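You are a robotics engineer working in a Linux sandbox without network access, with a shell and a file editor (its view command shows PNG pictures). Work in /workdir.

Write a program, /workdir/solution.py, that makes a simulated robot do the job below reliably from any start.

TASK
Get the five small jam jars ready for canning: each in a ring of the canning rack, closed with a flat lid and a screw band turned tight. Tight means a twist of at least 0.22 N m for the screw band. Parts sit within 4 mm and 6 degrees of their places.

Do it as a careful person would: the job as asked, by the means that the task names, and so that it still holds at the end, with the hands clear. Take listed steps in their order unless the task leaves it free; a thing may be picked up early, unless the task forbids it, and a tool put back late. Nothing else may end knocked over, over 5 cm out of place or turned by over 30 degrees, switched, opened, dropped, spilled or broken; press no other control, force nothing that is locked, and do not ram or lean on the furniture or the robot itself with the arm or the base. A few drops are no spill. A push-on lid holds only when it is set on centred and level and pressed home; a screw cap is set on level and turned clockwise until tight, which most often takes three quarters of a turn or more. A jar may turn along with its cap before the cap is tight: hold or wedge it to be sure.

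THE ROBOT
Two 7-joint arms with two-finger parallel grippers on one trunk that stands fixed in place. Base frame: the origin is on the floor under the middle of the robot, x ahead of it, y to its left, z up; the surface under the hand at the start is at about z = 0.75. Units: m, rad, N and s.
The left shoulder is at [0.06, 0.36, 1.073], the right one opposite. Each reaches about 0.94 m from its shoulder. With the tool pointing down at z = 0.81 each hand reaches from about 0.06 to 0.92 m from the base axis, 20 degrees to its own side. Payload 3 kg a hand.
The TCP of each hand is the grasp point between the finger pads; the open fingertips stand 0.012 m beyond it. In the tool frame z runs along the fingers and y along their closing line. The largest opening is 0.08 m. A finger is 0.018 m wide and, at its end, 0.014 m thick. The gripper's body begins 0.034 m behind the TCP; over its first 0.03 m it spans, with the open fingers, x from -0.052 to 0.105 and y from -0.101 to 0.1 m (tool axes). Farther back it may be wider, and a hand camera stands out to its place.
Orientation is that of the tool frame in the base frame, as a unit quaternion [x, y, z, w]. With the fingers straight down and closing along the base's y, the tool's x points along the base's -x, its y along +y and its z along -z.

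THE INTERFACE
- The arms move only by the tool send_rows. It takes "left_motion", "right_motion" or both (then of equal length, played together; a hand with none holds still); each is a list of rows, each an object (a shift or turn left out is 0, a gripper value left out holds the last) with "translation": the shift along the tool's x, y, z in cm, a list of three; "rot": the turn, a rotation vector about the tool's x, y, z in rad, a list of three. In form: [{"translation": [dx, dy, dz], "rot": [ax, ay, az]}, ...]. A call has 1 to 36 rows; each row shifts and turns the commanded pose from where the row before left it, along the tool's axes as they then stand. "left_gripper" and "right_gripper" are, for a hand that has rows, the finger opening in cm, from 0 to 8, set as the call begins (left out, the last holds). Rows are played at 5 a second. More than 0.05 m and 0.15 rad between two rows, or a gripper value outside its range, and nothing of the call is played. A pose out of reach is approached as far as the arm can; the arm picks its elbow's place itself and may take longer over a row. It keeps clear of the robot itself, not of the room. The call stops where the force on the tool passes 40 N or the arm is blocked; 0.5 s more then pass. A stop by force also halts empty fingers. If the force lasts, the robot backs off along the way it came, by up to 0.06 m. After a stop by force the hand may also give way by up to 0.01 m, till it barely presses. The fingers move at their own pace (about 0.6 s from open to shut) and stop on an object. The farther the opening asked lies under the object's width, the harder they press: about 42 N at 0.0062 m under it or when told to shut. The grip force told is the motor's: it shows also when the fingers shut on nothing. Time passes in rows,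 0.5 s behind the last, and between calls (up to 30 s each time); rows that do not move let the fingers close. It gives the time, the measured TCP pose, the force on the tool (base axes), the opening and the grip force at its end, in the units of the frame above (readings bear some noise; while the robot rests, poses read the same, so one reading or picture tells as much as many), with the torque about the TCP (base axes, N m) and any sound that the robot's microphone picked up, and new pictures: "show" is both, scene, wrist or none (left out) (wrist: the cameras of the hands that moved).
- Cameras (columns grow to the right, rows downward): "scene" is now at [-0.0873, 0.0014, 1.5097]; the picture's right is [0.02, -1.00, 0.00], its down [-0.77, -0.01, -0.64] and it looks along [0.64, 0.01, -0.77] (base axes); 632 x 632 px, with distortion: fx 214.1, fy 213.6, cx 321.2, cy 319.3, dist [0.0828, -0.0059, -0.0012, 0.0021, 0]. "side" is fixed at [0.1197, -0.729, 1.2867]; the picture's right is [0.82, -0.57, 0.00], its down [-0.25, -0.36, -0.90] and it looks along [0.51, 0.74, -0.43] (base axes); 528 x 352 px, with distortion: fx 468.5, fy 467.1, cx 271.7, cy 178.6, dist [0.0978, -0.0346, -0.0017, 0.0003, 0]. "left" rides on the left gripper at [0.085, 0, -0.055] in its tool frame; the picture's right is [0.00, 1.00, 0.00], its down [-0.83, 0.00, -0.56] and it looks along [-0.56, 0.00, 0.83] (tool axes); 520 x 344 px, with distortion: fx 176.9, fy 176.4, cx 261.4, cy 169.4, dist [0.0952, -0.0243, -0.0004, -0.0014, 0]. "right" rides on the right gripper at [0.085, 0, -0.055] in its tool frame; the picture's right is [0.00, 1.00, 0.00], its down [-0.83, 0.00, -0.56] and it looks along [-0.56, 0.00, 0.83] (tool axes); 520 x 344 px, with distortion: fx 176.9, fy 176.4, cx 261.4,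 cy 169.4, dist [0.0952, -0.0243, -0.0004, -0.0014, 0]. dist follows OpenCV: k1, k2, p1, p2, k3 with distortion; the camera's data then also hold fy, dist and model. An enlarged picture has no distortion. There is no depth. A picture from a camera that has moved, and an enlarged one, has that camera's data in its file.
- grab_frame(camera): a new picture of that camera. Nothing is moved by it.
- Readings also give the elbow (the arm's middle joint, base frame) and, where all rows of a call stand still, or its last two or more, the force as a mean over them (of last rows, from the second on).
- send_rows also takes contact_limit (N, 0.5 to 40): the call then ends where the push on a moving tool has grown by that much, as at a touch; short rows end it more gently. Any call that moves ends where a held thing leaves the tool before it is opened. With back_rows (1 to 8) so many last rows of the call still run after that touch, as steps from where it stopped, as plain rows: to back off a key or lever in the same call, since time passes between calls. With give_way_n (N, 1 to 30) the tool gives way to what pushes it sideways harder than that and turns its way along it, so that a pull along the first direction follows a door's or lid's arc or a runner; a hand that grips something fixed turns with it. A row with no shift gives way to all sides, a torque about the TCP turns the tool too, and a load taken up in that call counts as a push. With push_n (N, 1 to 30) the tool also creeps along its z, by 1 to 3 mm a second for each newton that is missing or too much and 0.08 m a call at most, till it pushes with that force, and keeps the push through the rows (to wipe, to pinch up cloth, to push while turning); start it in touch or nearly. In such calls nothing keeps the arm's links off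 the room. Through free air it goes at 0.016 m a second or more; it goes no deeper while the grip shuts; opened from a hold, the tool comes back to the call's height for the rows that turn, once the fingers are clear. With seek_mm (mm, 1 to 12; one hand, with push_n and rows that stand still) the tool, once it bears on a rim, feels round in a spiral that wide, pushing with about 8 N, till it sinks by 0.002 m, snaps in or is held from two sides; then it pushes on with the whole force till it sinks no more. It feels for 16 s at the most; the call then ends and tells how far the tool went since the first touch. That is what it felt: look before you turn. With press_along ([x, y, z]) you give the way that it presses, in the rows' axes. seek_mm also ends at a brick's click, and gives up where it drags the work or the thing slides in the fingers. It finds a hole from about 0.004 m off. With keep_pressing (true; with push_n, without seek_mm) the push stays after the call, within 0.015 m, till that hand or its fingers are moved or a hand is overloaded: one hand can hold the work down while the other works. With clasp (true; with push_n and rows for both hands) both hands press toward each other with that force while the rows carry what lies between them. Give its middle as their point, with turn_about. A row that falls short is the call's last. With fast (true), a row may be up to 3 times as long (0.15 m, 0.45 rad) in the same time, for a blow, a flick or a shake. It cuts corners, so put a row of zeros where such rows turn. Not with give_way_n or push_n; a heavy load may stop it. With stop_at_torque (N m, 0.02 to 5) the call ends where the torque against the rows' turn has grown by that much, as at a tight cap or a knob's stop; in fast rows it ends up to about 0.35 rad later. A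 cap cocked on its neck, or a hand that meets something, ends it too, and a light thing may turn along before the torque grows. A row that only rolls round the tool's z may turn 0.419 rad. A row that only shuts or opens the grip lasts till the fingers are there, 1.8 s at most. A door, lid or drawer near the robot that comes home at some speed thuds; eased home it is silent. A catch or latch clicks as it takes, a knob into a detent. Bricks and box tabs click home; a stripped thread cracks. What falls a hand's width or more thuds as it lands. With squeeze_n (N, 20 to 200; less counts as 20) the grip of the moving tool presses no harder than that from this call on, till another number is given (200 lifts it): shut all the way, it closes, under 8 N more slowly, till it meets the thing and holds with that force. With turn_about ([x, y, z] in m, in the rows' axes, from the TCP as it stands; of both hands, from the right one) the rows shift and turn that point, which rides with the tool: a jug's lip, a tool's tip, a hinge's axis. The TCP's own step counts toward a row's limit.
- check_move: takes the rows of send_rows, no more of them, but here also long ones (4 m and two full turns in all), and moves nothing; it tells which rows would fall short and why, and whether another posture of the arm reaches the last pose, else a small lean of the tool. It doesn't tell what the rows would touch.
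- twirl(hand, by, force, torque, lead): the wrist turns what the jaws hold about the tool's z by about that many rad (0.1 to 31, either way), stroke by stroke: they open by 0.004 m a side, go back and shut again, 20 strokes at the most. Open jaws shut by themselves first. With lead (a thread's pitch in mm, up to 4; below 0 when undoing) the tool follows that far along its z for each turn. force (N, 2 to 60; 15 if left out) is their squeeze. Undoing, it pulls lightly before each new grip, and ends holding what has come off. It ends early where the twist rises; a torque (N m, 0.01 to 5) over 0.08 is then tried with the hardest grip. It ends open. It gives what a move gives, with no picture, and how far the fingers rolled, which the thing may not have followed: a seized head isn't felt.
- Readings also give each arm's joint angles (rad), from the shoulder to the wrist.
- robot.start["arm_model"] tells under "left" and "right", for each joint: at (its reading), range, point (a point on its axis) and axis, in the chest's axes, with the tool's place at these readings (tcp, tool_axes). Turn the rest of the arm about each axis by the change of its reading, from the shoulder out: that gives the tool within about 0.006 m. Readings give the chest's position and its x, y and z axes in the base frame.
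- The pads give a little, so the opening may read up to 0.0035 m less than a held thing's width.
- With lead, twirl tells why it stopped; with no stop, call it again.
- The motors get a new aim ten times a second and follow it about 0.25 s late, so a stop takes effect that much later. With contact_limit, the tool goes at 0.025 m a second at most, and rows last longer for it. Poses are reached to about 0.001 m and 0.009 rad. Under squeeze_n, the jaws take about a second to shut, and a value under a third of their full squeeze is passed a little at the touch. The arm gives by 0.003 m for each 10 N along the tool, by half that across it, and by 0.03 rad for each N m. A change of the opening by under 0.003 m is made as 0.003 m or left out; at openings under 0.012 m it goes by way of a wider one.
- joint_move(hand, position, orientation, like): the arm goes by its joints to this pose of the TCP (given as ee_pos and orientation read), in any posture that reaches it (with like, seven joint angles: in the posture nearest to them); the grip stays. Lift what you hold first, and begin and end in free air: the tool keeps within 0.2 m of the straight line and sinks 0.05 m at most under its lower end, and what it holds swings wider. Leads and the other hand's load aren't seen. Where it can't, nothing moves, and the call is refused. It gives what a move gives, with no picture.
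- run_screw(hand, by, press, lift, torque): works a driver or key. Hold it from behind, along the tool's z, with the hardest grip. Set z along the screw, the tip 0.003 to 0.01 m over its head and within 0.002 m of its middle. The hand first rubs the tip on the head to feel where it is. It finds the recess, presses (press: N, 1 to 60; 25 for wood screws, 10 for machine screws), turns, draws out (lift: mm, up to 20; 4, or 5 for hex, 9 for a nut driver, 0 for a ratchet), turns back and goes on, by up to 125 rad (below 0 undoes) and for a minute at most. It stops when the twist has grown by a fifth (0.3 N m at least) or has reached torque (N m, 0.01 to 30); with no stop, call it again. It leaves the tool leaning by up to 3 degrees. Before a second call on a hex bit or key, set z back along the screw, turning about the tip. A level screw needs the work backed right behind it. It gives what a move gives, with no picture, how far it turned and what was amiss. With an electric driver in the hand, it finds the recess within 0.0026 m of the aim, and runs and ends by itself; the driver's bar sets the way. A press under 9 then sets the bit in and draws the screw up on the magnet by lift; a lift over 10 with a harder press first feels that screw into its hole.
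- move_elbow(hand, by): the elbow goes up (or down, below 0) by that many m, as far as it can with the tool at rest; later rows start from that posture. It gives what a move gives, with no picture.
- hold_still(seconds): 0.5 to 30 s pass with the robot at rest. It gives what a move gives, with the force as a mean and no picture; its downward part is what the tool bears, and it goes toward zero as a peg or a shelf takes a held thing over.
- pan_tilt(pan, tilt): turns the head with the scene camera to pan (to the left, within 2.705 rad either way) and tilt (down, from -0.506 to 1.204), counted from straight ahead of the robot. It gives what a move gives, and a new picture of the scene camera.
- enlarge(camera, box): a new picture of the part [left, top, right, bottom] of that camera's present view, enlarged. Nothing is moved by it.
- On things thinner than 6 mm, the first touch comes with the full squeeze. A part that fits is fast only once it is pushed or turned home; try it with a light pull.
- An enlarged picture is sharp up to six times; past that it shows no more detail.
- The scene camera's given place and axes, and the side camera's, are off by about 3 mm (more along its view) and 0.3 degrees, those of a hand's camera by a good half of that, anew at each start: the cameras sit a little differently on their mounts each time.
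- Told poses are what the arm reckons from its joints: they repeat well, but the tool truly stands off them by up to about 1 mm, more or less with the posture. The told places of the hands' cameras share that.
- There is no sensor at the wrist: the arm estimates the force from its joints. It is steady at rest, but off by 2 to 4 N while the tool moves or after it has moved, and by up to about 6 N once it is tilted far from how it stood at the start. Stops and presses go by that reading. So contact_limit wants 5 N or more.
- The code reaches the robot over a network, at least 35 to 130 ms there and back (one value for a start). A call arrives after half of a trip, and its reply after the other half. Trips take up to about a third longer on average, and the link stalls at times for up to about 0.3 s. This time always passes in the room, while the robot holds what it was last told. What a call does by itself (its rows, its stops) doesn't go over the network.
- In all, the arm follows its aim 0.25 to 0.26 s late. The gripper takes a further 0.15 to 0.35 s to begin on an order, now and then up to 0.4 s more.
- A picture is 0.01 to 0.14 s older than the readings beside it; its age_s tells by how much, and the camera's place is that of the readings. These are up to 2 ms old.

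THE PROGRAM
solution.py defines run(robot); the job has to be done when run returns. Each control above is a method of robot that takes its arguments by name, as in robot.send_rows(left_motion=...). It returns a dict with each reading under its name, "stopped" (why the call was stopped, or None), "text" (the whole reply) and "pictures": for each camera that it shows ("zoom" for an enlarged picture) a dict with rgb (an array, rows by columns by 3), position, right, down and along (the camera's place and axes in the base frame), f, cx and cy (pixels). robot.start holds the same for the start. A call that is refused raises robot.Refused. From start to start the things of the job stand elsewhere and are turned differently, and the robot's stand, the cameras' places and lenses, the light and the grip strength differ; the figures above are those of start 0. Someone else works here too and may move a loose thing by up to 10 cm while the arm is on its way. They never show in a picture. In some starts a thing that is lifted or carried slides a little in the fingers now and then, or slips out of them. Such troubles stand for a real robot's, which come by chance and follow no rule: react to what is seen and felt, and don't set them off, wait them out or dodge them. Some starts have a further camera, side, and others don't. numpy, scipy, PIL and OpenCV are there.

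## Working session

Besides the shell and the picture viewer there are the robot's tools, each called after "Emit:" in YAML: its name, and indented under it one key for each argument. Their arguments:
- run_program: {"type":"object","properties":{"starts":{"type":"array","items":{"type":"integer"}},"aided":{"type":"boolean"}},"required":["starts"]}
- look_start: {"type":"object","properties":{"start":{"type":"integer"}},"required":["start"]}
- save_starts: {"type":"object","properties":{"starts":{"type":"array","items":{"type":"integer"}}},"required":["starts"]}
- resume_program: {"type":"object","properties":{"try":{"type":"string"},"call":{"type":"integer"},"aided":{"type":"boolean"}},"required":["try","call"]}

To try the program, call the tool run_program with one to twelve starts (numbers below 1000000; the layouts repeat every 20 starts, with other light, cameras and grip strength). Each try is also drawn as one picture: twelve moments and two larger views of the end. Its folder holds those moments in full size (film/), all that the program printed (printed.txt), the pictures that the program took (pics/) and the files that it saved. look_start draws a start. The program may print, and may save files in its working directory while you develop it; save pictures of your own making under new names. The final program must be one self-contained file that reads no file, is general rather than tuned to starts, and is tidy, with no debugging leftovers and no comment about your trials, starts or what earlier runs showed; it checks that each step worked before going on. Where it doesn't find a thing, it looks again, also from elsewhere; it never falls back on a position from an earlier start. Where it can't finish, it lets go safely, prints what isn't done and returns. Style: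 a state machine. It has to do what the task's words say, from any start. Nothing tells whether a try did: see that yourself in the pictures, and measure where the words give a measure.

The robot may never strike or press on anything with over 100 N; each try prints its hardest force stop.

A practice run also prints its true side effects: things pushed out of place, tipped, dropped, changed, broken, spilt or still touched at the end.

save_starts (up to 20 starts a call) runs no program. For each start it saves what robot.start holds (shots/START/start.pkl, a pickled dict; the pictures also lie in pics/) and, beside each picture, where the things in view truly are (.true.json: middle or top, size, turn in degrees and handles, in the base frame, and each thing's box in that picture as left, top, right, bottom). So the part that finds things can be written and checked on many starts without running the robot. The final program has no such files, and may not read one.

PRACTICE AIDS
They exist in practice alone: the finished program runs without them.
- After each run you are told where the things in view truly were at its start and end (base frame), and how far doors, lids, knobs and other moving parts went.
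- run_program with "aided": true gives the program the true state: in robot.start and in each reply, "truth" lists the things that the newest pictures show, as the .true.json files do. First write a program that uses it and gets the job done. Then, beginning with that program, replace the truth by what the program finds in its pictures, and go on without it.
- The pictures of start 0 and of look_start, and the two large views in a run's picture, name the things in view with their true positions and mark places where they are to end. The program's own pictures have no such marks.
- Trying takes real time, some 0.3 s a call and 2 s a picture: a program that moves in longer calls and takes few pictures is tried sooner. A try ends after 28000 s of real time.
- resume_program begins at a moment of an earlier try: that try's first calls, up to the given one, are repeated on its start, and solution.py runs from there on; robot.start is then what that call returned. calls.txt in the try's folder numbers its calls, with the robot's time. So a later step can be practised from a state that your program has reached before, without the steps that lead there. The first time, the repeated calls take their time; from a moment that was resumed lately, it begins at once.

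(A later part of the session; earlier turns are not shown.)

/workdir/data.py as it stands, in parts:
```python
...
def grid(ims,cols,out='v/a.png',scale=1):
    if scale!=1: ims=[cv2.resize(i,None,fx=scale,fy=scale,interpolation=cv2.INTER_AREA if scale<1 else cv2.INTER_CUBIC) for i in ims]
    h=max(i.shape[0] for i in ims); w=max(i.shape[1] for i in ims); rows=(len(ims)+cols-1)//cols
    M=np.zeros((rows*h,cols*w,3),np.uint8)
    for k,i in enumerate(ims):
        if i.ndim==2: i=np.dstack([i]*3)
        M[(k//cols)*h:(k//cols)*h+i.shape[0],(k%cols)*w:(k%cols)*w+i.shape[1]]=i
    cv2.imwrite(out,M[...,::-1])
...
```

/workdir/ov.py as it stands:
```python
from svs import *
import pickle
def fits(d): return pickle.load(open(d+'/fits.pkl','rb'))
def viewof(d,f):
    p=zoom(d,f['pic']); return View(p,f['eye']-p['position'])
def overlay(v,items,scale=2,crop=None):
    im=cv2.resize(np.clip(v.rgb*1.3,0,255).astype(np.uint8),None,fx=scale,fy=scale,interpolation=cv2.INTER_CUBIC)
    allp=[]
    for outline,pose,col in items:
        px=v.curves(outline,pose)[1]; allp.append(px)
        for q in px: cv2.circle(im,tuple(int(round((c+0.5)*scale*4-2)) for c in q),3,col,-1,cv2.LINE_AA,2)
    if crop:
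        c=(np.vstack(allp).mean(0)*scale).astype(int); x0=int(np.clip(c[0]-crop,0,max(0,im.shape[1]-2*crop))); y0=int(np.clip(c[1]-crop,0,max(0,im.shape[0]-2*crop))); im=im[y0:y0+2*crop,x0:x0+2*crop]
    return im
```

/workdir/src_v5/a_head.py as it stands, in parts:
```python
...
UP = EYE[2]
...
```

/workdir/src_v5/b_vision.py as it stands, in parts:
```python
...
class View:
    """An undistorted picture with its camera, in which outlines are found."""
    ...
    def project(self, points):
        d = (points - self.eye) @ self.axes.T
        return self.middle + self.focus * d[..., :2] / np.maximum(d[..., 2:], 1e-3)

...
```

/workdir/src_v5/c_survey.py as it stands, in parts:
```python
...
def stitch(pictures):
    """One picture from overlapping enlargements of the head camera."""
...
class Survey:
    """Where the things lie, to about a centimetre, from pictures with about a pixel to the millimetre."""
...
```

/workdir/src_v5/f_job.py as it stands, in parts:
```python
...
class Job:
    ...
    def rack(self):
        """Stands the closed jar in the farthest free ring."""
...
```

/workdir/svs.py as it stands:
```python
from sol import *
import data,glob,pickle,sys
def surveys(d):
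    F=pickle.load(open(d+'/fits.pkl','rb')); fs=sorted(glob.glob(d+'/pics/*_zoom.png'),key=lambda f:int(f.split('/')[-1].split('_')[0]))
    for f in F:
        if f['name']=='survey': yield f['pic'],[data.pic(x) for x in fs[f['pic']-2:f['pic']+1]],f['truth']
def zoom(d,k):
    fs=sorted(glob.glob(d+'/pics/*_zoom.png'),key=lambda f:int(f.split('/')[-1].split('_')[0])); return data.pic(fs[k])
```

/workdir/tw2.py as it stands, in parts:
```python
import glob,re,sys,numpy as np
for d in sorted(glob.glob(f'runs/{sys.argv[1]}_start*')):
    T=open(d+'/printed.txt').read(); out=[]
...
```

View /workdir/runs/023_start173/film.png

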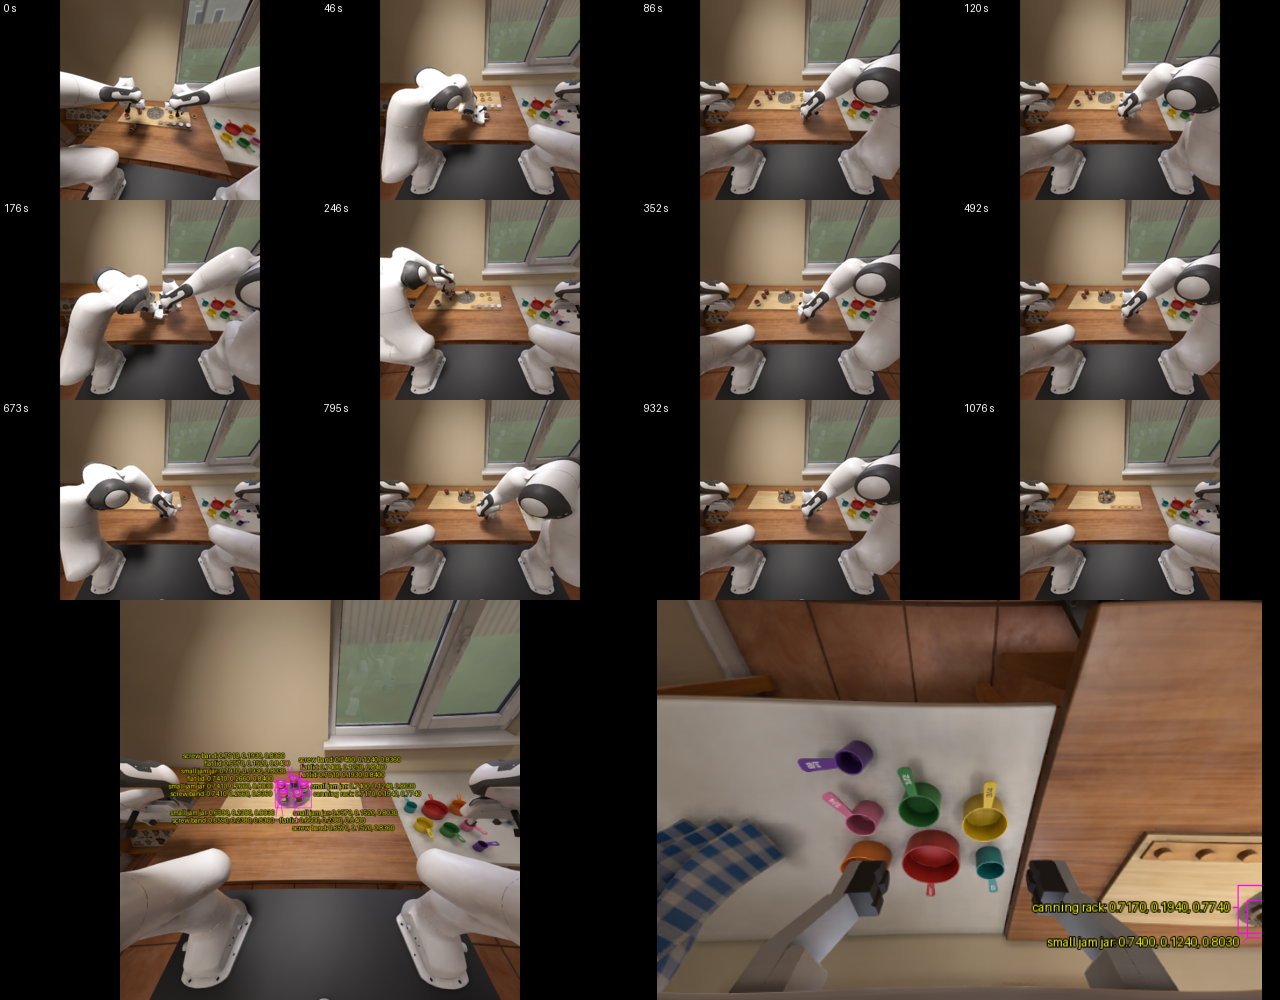

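```bash
cd /workdir && cat > endv.py <<'E'
from ov import *
import glob
ims=[]
for d in sorted(glob.glob(f'runs/{sys.argv[1]}_start*')):
    fs=sorted(glob.glob(d+'/pics/*_zoom.png'),key=lambda f:int(f.split('/')[-1].split('_')[0]))
    P=[data.pic(f) for f in fs]; P=[p for p in P if p['rgb'].shape[0]==p['rgb'].shape[1] or p['position'][2]>1.4][-3:]
    v=View(stitch(P)); s=Survey(v); c=v.project(s.rack.p+0.04*UP).astype(int)
    im=np.clip(v.rgb[max(0,c[1]-130):c[1]+130,c[0]-150:c[0]+150],0,255).astype(np.uint8).copy()
    cv2.putText(im,d[-3:],(4,20),0,0.7,(0,255,0),2); ims.append(im)
data.grid(ims,5)
E
python3 endv.py 023
```

```text
(no output)
```

View /workdir/v/a.png

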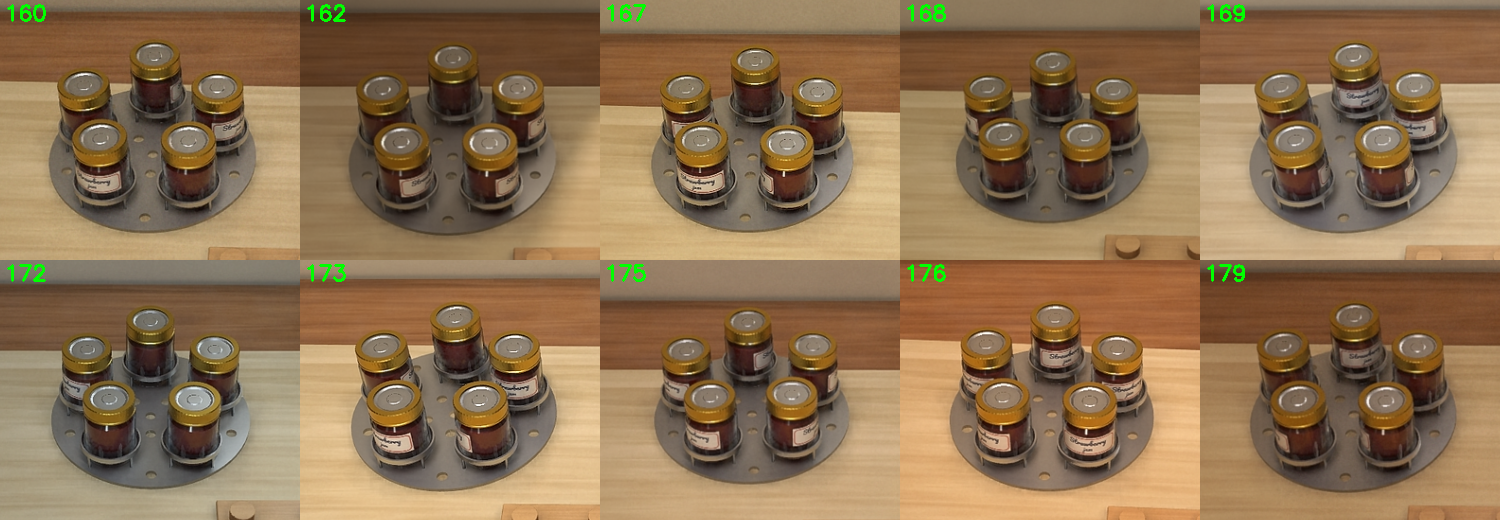

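```bash
cd /workdir && cmp solution.py good_023.py && echo same && wc solution.py && python3 -m pyflakes solution.py; grep -n -i -E "open\(|imread|imwrite|pickle|truth|start [0-9]|trial|debug|TODO|np\.save|np\.load|import " solution.py
```

```text
same
 1557  8279 72926 solution.py
7:import itertools
8:from dataclasses import dataclass, replace
10:import cv2
11:import numpy as np
12:from scipy.spatial.transform import Rotation
python3.13: No module named pyflakes
```

```bash
cd /workdir && sed -n 1,520p solution.py
```

```text
"""Closes five jam jars with lid and screw band and stands them in the canning rack.

Each jar is brought to a free spot on the table, gets its lid and band there, is tightened
between both hands and then goes into the farthest free ring.  The head camera finds the
things, the hand cameras measure them.  Units are m, rad, N and s in the base frame.
"""
import itertools
from dataclasses import dataclass, replace

import cv2
import numpy as np
from scipy.spatial.transform import Rotation

# The workplace.  A part's own frame lies in the middle of its underside, z along its axis.
TABLE = 0.75
BOARD = TABLE + 0.012
LID_STAND = BOARD + 0.017
JARS = 5
JAR_RADIUS, JAR_HEIGHT, CLOSED_HEIGHT = 0.028, 0.074, 0.0775
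THREAD_PITCH = 0.005
LID_RADIUS, LID_HEIGHT, LID_SEAT = 0.024, 0.004, 0.072
BAND_RADIUS, BAND_HEIGHT, BAND_SEAT = 0.0275, 0.015, 0.0625
RACK_RADIUS, RACK_FLOOR, RING_TOP, RING_CIRCLE = 0.112, 0.003, 0.025, 0.074

EYE = np.eye(3)
UP = EYE[2]
DEG = np.pi / 180


# ---------------------------------------------------------------- geometry

def turn(vector):
    return Rotation.from_rotvec(vector).as_matrix()


def turn_between(R0, R1):
    """The rotation vector that takes R0 to R1, in R0's axes."""
    return Rotation.from_matrix(R0.T @ R1).as_rotvec()


def norm(v):
    return np.linalg.norm(v, axis=-1)


def unit(v):
    return v / (norm(v)[..., None] + 1e-12)


def level(angle):
    return np.array([np.cos(angle), np.sin(angle), 0.0])


def bearing(v):
    return np.arctan2(v[1], v[0])


def at_height(p, z):
    return np.array([p[0], p[1], z])


def swing(a, b):
    """The shortest rotation that takes direction a to direction b."""
    axis = np.cross(a, b)
    return turn(unit(axis) * np.arctan2(norm(axis), a @ b))


def ramp(x, low, high):
    return np.clip((x - low) / (high - low), 0, 1)


def steps(count, whole=2 * np.pi):
    return np.arange(count) * whole / count


@dataclass(eq=False)
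class Pose:
    p: np.ndarray
    R: np.ndarray
    quality: float = 0.0

    @property
    def axis(self):
        return self.R[:, 2]

    @property
    def tilt(self):
        return np.arccos(np.clip(self.axis[2], -1, 1))

    @property
    def lies(self):
        return self.tilt > 45 * DEG

    def point(self, height):
        return self.p + height * self.axis

    def moved(self, shift):
        return Pose(self.p + shift, self.R, self.quality)

    def then(self, other):
        return Pose(self.p + self.R @ other.p, self.R @ other.R, other.quality)

    def inverse(self):
        return Pose(-self.R.T @ self.p, self.R.T, self.quality)

    def upright(self):
        return Pose(self.p, swing(self.axis, UP) @ self.R, self.quality)


@dataclass(frozen=True)
class Part:
    """A kind of part and how it is taken: the TCP's height over its underside, the width read, the opening."""
    name: str
    radius: float
    height: float
    grip_height: float
    width: float
    opening: float


OPEN_JAR = Part("open jar", JAR_RADIUS, JAR_HEIGHT, 0.050, 0.0555, 0.074)
LIDDED_JAR = replace(OPEN_JAR, name="jar with a lid", height=LID_SEAT + LID_HEIGHT)
CLOSED_JAR = replace(OPEN_JAR, name="closed jar", height=CLOSED_HEIGHT)
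JAR_BY_BAND = replace(CLOSED_JAR, grip_height=0.076, width=0.0538, opening=0.068)
JAR_KINDS = (CLOSED_JAR, LIDDED_JAR, OPEN_JAR)
LID = Part("lid", LID_RADIUS, LID_HEIGHT, 0.011, 0.047, 0.062)
FLAT_LID = replace(LID, grip_height=0.0125)
BAND = Part("band", BAND_RADIUS, BAND_HEIGHT, BAND_HEIGHT, 0.0538, 0.066)


@dataclass(eq=False)
class Thing:
    """A part on the table.  Of a jar that does not stand, the survey knows only the middle."""
    part: Part
    pose: Pose
    stands: bool = True

    @property
    def middle(self):
        return self.pose.point(self.part.height / 2)

    def bounds(self):
        """The radius and the top of an upright cylinder that holds it."""
        if not self.stands:
            return 0.046, self.middle[2] + 0.05
        return self.part.radius, self.pose.p[2] + self.part.height + self.part.radius * np.sin(self.pose.tilt)


# ---------------------------------------------------------------- outlines of the parts
# An outline takes the camera's place in the part's frame and gives the visible curves as
# rows of (point, tangent, kind of curve).

EDGE, BRIGHT_LINE = 0, 1


def circle(radius, z, count=48, middle=0.0, turns=1.0, rise=0.0, kind=EDGE):
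    a = np.arange(int(count * turns)) * 2 * np.pi / count
    out = np.c_[np.cos(a), np.sin(a), 0 * a]
    points = middle + radius * out + np.outer(z + rise * a / (2 * np.pi), UP)
    return np.c_[points, np.cross(UP, out), 0 * a + kind]


def facing(curve, eye):
    return np.sum(np.cross(curve[:, 3:6], UP) * unit(eye - curve[:, :3]), axis=1)


def near_side(curve, eye):
    return curve[facing(curve, eye) > 0.15]


def flanks(radius, low, high, count, eye):
    spread = np.arccos(min(1.0, radius / norm(eye[:2])))
    return np.array([[*(radius * level(bearing(eye) + side * spread) + z * UP), *UP, EDGE]
                     for side in (-1, 1) for z in np.linspace(low, high, count)])


def around(radius, first=0.0):
    return [radius * level(a + first) for a in steps(JARS)]


def jar_mouth(eye):
    """The white thread, without the part of it that the jam hides."""
    thread = circle(0.0233, 0.0638, 72, turns=1.4, rise=THREAD_PITCH, kind=BRIGHT_LINE)
    toward, climb = facing(thread, eye), unit(eye - thread[:, :3])[:, 2]
    over_jam = thread[:, 2] + 0.002 * climb / np.maximum(-toward, 1e-3) > 0.0675
    return thread[(toward > 0) | (over_jam & (climb > 0.2))]


def jar_neck(eye):
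    return near_side(jar_mouth(eye), eye)


def jar_body(eye):
    return np.vstack([flanks(JAR_RADIUS, 0.005, 0.052, 20, eye), near_side(circle(0.027, 0.002), eye)])


def jar_side(eye):
    return np.vstack([jar_mouth(eye), jar_body(eye), flanks(0.0225, 0.062, 0.073, 4, eye)])


def lid_top(eye):
    return np.vstack([circle(LID_RADIUS, LID_HEIGHT, 64), circle(0.01895, LID_HEIGHT, 32),
                      circle(0.0169, 0.0033, 24), circle(0.0068, 0.0042, 8)])


def band_top(eye):
    return np.vstack([circle(0.0261, BAND_HEIGHT, 64), circle(0.0203, BAND_HEIGHT, 64),
                      near_side(circle(0.0271, 0.001), eye)])


def raised(outline, height, eye):
    return outline(eye - height * UP) + np.r_[height * UP, 0, 0, 0, 0]


def lidded_top(eye):
    return raised(lid_top, LID_SEAT, eye)


def closed_top(eye):
    return raised(band_top, BAND_SEAT, eye)


def closed_side(eye):
    rims = [near_side(circle(0.0268, z), eye) for z in (BAND_SEAT, CLOSED_HEIGHT)]
    return np.vstack([jar_body(eye), flanks(0.0268, BAND_SEAT, CLOSED_HEIGHT, 8, eye)] + rims)


def rack_plate(eye):
    holes = [0.0] + around(0.030, np.pi / JARS) + around(0.094, np.pi / JARS)
    return np.vstack([circle(RACK_RADIUS, RACK_FLOOR, 96)] + [circle(0.0057, RACK_FLOOR, 10, h) for h in holes])


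# How far a fit may move from its guess: x, y, z and the turns about x, y, z.
LEVEL = (0.1, 0.1, 0.001, 1e-6, 1e-6, 1e-6)
FLAT = (0.1, 0.1, 0.02, 1e-6, 1e-6, 1e-6)
TILTED = (0.1, 0.1, 0.02, 0.3, 0.3, 1e-6)
SWIVELLED = (0.1, 0.1, 0.003, 1e-6, 1e-6, 1.0)
TUMBLED = (0.1, 0.1, 0.02, 0.1, 0.1, 1.0)
FAINT = 0.02
LEANS = [turn(16 * DEG * level(a)) for a in steps(8)]


# ---------------------------------------------------------------- pictures

def blur(image, sigma):
    return cv2.GaussianBlur(image, (0, 0), sigma)


class View:
    """An undistorted picture with its camera, in which outlines are found."""

    def __init__(self, picture, shift=0.0):
        self.rgb = picture["rgb"].astype(np.float32)
        self.eye = np.array(picture["position"]) + shift
        self.axes = Rotation.from_matrix([picture["right"], picture["down"], picture["along"]]).as_matrix()
        self.focus = picture["f"]
        self.middle = np.array([picture["cx"], picture["cy"]])
        self.light = blur(self.rgb.mean(axis=2), 8) + 8
        red, green, blue = np.log(blur(self.rgb, 1) + 6).transpose(2, 0, 1)
        self.hue, self.warmth, self.redness, self.green = red - 2 * green + blue, red - blue, red - green, green
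        self.tensors = {}

    def project(self, points):
        d = (points - self.eye) @ self.axes.T
        return self.middle + self.focus * d[..., :2] / np.maximum(d[..., 2:], 1e-3)

    def on_plane(self, pixels, z):
        rays = (pixels - self.middle) / self.focus @ self.axes[:2] + self.axes[2]
        return self.eye + rays * (z - self.eye[2]) / np.minimum(rays[..., 2:], -1e-3)

    @staticmethod
    def sample(image, pixels):
        grid = pixels.reshape(-1, pixels.shape[-2], 2).astype(np.float32)
        return cv2.remap(image, grid, None, cv2.INTER_LINEAR).reshape(pixels.shape[:-1] + image.shape[2:])

    def tensor(self, kind, sigma):
        """The local line or edge contrast as a 2 x 2 tensor for each pixel."""
        key = (kind, round(sigma, 1))
        if key not in self.tensors:
            if kind == BRIGHT_LINE:
                blue = blur(self.rgb[..., 2], sigma) * sigma ** 2 / 4
                parts = [-cv2.Sobel(blue, -1, *order) / self.light for order in ((2, 0), (1, 1), (0, 2))]
            else:
                soft = blur(self.rgb, sigma) * np.float32(np.hypot(sigma, 1) / 8)
                gx, gy = (cv2.Sobel(soft, -1, *order) / self.light[..., None] for order in ((1, 0), (0, 1)))
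                parts = [(a * b).mean(axis=2) for a, b in ((gx, gx), (gx, gy), (gy, gy))]
            self.tensors[key] = np.dstack(parts)
        return self.tensors[key]

    def contrast(self, pixels, normals, kinds, per_mm, coarse=False):
        """How strongly a curve with these normals shows at these pixels."""
        result = np.zeros(pixels.shape[:-1])
        for kind in np.unique(kinds):
            chosen = kinds == kind
            width = (0.8 if coarse else 0.5) if kind == BRIGHT_LINE else (0.6 if coarse else 0.2)
            t = self.sample(self.tensor(kind, max(0.8, round(width * per_mm * 4) / 4)), pixels[..., chosen, :])
            nx, ny = normals[chosen].T
            across = t[..., 0] * nx * nx + 2 * t[..., 1] * nx * ny + t[..., 2] * ny * ny
            along = abs(t[..., 0] + t[..., 2] - across)
            result[..., chosen] = across - along if kind == BRIGHT_LINE else np.sqrt(abs(across)) - np.sqrt(along)
        return np.maximum(result, 0)

    def curves(self, outline, pose):
        rows = outline(pose.R.T @ (self.eye - pose.p))
        points = rows[:, :3] @ pose.R.T + pose.p
        pixels = self.project(points)
        tangents = unit(self.project(points + 1e-4 * rows[:, 3:6] @ pose.R.T) - pixels)
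        per_mm = self.focus / max((points.mean(axis=0) - self.eye) @ self.axes[2], 0.03) / 1000
        return points, pixels, tangents[:, ::-1] * [1, -1], rows[:, 6], per_mm

    def search(self, outline, guess, span):
        """Slides the outline about level, and gives the pose where it shows best."""
        points, _, normals, kinds, per_mm = self.curves(outline, guess)
        line = np.linspace(-span, span, 2 * int(span / 0.0015) + 1)
        shifts = np.stack(np.meshgrid(line, line, [0.0]), axis=-1).reshape(-1, 3)
        c = self.contrast(self.project(points[::2] + shifts[:, None]), normals[::2], kinds[::2], per_mm, True)
        scores = (c / (c + 3 * FAINT)).mean(axis=1)
        return Pose(guess.p + shifts[scores.argmax()], guess.R, scores.max())

    def refine(self, outline, pose, freedom):
        """Draws the outline onto the curves next to it; the quality is the share that lies on them."""
        stiffness, moved = 1 / np.square(freedom), np.zeros(6)
        for reach_mm in (2.5, 2.5, 2, 1.5, 1.5, 1, 1, 0.7, 0.7):
            points, pixels, normals, kinds, per_mm = self.curves(outline, pose)
            d = np.linspace(-1, 1, 21) * max(reach_mm * per_mm, 2)
            c = self.contrast(pixels + d[:, None, None] * normals, normals, kinds, per_mm)
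            i = np.arange(len(points))
            k = np.clip((c / (c + 4 * FAINT) * np.exp(-(d / d[-1]) ** 2)[:, None]).argmax(axis=0), 1, 19)
            for _ in range(3):
                k = np.clip(k + np.argmax([c[k - 1, i], c[k, i], c[k + 1, i]], axis=0) - 1, 1, 19)
            before, peak, after = c[k - 1, i], c[k, i], c[k + 1, i]
            found = peak >= np.maximum(before, after)
            bend = np.minimum(2 * (before - 2 * peak + after), -1e-9)
            offset = d[k] + found * (d[1] - d[0]) * (before - after) / bend
            weight = found * peak / (peak + FAINT) / (1 + (offset / (0.35 * d[-1])) ** 2) ** 2
            pivot = points.mean(axis=0)
            ways = [*EYE] + [np.cross(axis, points - pivot) for axis in EYE]
            J = np.array([np.sum((self.project(points + 1e-5 * way) - pixels) * normals, axis=1) for way in ways]) / 1e-5
            step = np.linalg.solve((J * weight) @ J.T + np.diag(stiffness), J @ (weight * offset) - stiffness * moved)
            moved += step
            Q = turn(step[3:])
            pose = Pose(pivot + Q @ (pose.p - pivot) + step[:3], Q @ pose.R, weight.mean())
        return pose

    def fits(self, outline, guesses, span, freedom, keep):
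        found = sorted((self.search(outline, guess, span) for guess in guesses), key=lambda f: -f.quality)
        return [self.refine(outline, f, freedom) for f in found[:keep]]

    def locate(self, outline, guesses, span, freedom, keep=4):
        return best(self.fits(outline, guesses, span, freedom, keep))


def best(poses):
    return max(poses, key=lambda pose: pose.quality)


def centred(middle, height, turns):
    """Poses of a part of this height with its middle at this point."""
    return [Pose(middle - R[:, 2] * height / 2, R) for R in turns]


def spun(turns, count):
    return [R @ turn(a * UP) for R in turns for a in steps(count)]


# ---------------------------------------------------------------- the survey of the table

def stitch(pictures):
    """One picture from overlapping enlargements of the head camera."""
    focus, size, middle = 1000.0, (1600, 600), (800.0, 270.0)
    total = count = 0
    for picture in pictures:
        k = focus / picture["f"]
        warp = np.array([[k, 0, middle[0] - k * picture["cx"]], [0, k, middle[1] - k * picture["cy"]]])
        inside = np.pad(np.ones(np.subtract(picture["rgb"].shape[:2], 4), np.float32), 2)
        weight = blur(cv2.warpAffine(inside, warp, size), 2)[..., None] ** 4 + 1e-9
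        total += weight * cv2.warpAffine(picture["rgb"].astype(np.float32), warp, size, borderMode=cv2.BORDER_REPLICATE)
        count += weight
    return dict(pictures[0], rgb=total / count, f=focus, cx=middle[0], cy=middle[1])


def ring_places(rack):
    return [at_height(rack.p + rack.R @ middle, BOARD + RACK_FLOOR) for middle in around(RING_CIRCLE)]


def any_near(p, places, distance):
    return any(norm((p - place)[:2]) < distance for place in places)


class Survey:
    """Where the things lie, to about a centimetre, from pictures with about a pixel to the millimetre."""

    XS, YS = np.arange(0.33, 0.97, 0.003), np.arange(-0.72, 0.75, 0.003)

    def __init__(self, view, earlier=None):
        self.view = view
        self.table_ends = self.find_table_ends()
        self.read_colours(self.ground(TABLE)[abs(self.YS) < 0.35][:, self.XS < 0.48])
        self.board, self.board_half = self.find_board()
        self.rack = self.find_rack(earlier and earlier.rack)
        self.racked = self.filled_rings(self.rack)
        self.lid_stands = earlier and earlier.lid_stands
        self.things = []
        self.find_things()
        self.lid_stands = self.lid_stands or [lid.pose.p for lid in self.all(LID)]

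    def add(self, view):
        """Takes in what another picture shows besides the things that are known."""
        self.view = view
        ground = self.ground(TABLE).reshape(-1, 3)
        pixels = view.project(ground)
        ground = ground[((pixels > 0) & (pixels < view.hue.shape[::-1])).all(axis=1)]
        self.read_colours(ground[None, np.argsort(-self.off_board(ground))[:3000]])
        self.find_things()

    def all(self, *parts):
        return [thing for thing in self.things if thing.part in parts]

    def ground(self, z):
        return np.stack(np.meshgrid(self.XS, self.YS, [z]), axis=-1)[:, :, 0]

    def from_above(self, points):
        return np.log(self.view.sample(self.view.rgb, self.view.project(points)) + 6)

    def find_table_ends(self):
        flat = self.from_above(self.ground(TABLE))
        change = cv2.dilate(norm(flat[4:] - flat[:-4]), np.ones((5, 1)))
        ends = self.YS[2:-2][np.percentile(change, 35, axis=1) > 0.2]
        return max(ends[ends < -0.3], default=self.YS[0]), min(ends[ends > 0.3], default=self.YS[-1])

    def read_colours(self, bare):
        """Marks the table in the picture, and the parts' colours as they differ from these bare points of it."""
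        view = self.view
        hue, warmth, green = (image - np.median(view.sample(image, view.project(bare)))
                              for image in (view.hue, view.warmth, view.green))
        self.jam, self.gold, self.steel = ramp(hue, 0.15, 0.5), ramp(-hue, 0.45, 0.85), ramp(-warmth, 0.15, 0.55)
        self.dark = np.maximum(self.jam, ramp(-green, 0.3, 0.7))
        rows, columns = np.mgrid[1:hue.shape[0]:3, 1:hue.shape[1]:3]
        x, y, _ = view.on_plane(np.dstack([columns, rows]), TABLE).transpose(2, 0, 1)
        on_table = (x > 0.28) & (x < 1.04) & (y > self.table_ends[0] - 0.01) & (y < self.table_ends[1] + 0.01)
        behind_arms = (x < 0.38) & (abs(y) > 0.4)
        self.unexplained = cv2.resize(np.float32(on_table & ~behind_arms), hue.shape[::-1], interpolation=cv2.INTER_NEAREST)

    def find_board(self):
        """The light rectangle on the table, as its pose and its half sides."""
        def sides(profile, places):
            rise = profile[4:] - profile[:-4]
            strength = np.triu(rise[:, None] - rise, 50)
            return places[2:-2][list(np.unravel_index(strength.argmax(), strength.shape))], strength.max()

        tries = []
        for angle in np.arange(-8, 8.5) * DEG:
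            R = turn(angle * UP)
            points = self.ground(BOARD) @ R.T
            green = self.from_above(points)[..., 1]
            xs, sharpness = sides(np.median(green[abs(self.YS) < 0.3], axis=0), self.XS)
            across = (self.XS > xs[0]) & (self.XS < xs[1])
            if across.any():
                on_table = self.view.sample(self.unexplained, self.view.project(points[:, across])).min(axis=1) > 0
                on_table &= np.roll(on_table, 12) & np.roll(on_table, -12)
                ys, _ = sides(np.percentile(green[on_table][:, across], 75, axis=1), self.YS[on_table])
                tries.append((sharpness, Pose(R @ [xs.mean(), ys.mean(), 0], R), np.array([np.ptp(xs), np.ptp(ys)]) / 2))
        return max(tries, key=lambda t: t[0], default=(0, Pose(np.zeros(3), EYE), np.zeros(2)))[1:]

    def off_board(self, points):
        """The distance from the board's rim, below 0 on the board."""
        d = abs((points - self.board.p) @ self.board.R)[..., :2] - self.board_half
        return norm(np.maximum(d, 0)) + np.minimum(d.max(axis=-1), 0)

    def floor(self, p):
        return BOARD if self.off_board(p) < 0 else TABLE

    def without(self, mask, base, radius, height):
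        rim = np.vstack([circle(radius, z, 24, base)[:, :3] for z in (0, height)])
        pixels = np.clip(self.view.project(rim), -9999, 9999).astype(np.int32)
        return cv2.fillConvexPoly(mask, cv2.convexHull(pixels), 0)

    def explain(self, thing):
        """Takes the thing's picture out of the further search."""
        if thing.stands:
            self.without(self.unexplained, thing.pose.p, thing.part.radius + 0.006, thing.part.height + 0.004)
        else:
            self.without(self.unexplained, thing.middle - 0.025 * UP, 0.048, 0.05)

    def blobs(self, colour, sigma, least, most=12):
        """The middles of the unexplained patches of this colour, the strongest first."""
        left = np.ones_like(colour)
        for _ in range(most):
            _, peak, _, pixel = cv2.minMaxLoc(blur(colour * left * self.unexplained, sigma))
            if peak < least:
                return
            yield np.array(pixel, float)
            cv2.circle(left, pixel, 2 * sigma, 0, -1)

    def share(self, colour, curve):
        return self.view.sample(colour, self.view.project(curve[:, :3])).mean()

    def seen_at(self, pixel, height):
        """The point that shows at this pixel, so high over the table or the board."""
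        floor = self.floor(self.view.on_plane(pixel, BOARD + height))
        return self.view.on_plane(pixel, floor + height)

    def find_rack(self, known):
        """Jars hide much of the rack, so those that stand in its rings speak for a fit too."""
        def score(rack):
            return rack.quality + 0.05 * len(self.filled_rings(rack))

        fits = []
        if known is not None:
            fits = self.view.fits(rack_plate, [Pose(at_height(known.p, BOARD), known.R)], 0.02, SWIVELLED, keep=1)
            if score(fits[0]) > 0.35:
                return fits[0]
        pixel = cv2.minMaxLoc(blur((self.steel - cv2.blur(self.steel, (351, 351))) * self.unexplained, 40))[3]
        middle = self.view.search(lambda eye: circle(RACK_RADIUS, RACK_FLOOR),
                                  Pose(self.view.on_plane(np.array(pixel), BOARD), EYE), 0.08).p
        guesses = [Pose(middle, turn(a * UP)) for a in steps(12, 2 * np.pi / JARS)]
        return max(fits + self.view.fits(rack_plate, guesses, 0.008, SWIVELLED, keep=12), key=score)

    def filled_rings(self, rack):
        return [place for place in ring_places(rack) if self.holds_closed_jar(place + (rack.p[2] - BOARD) * UP)]
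```

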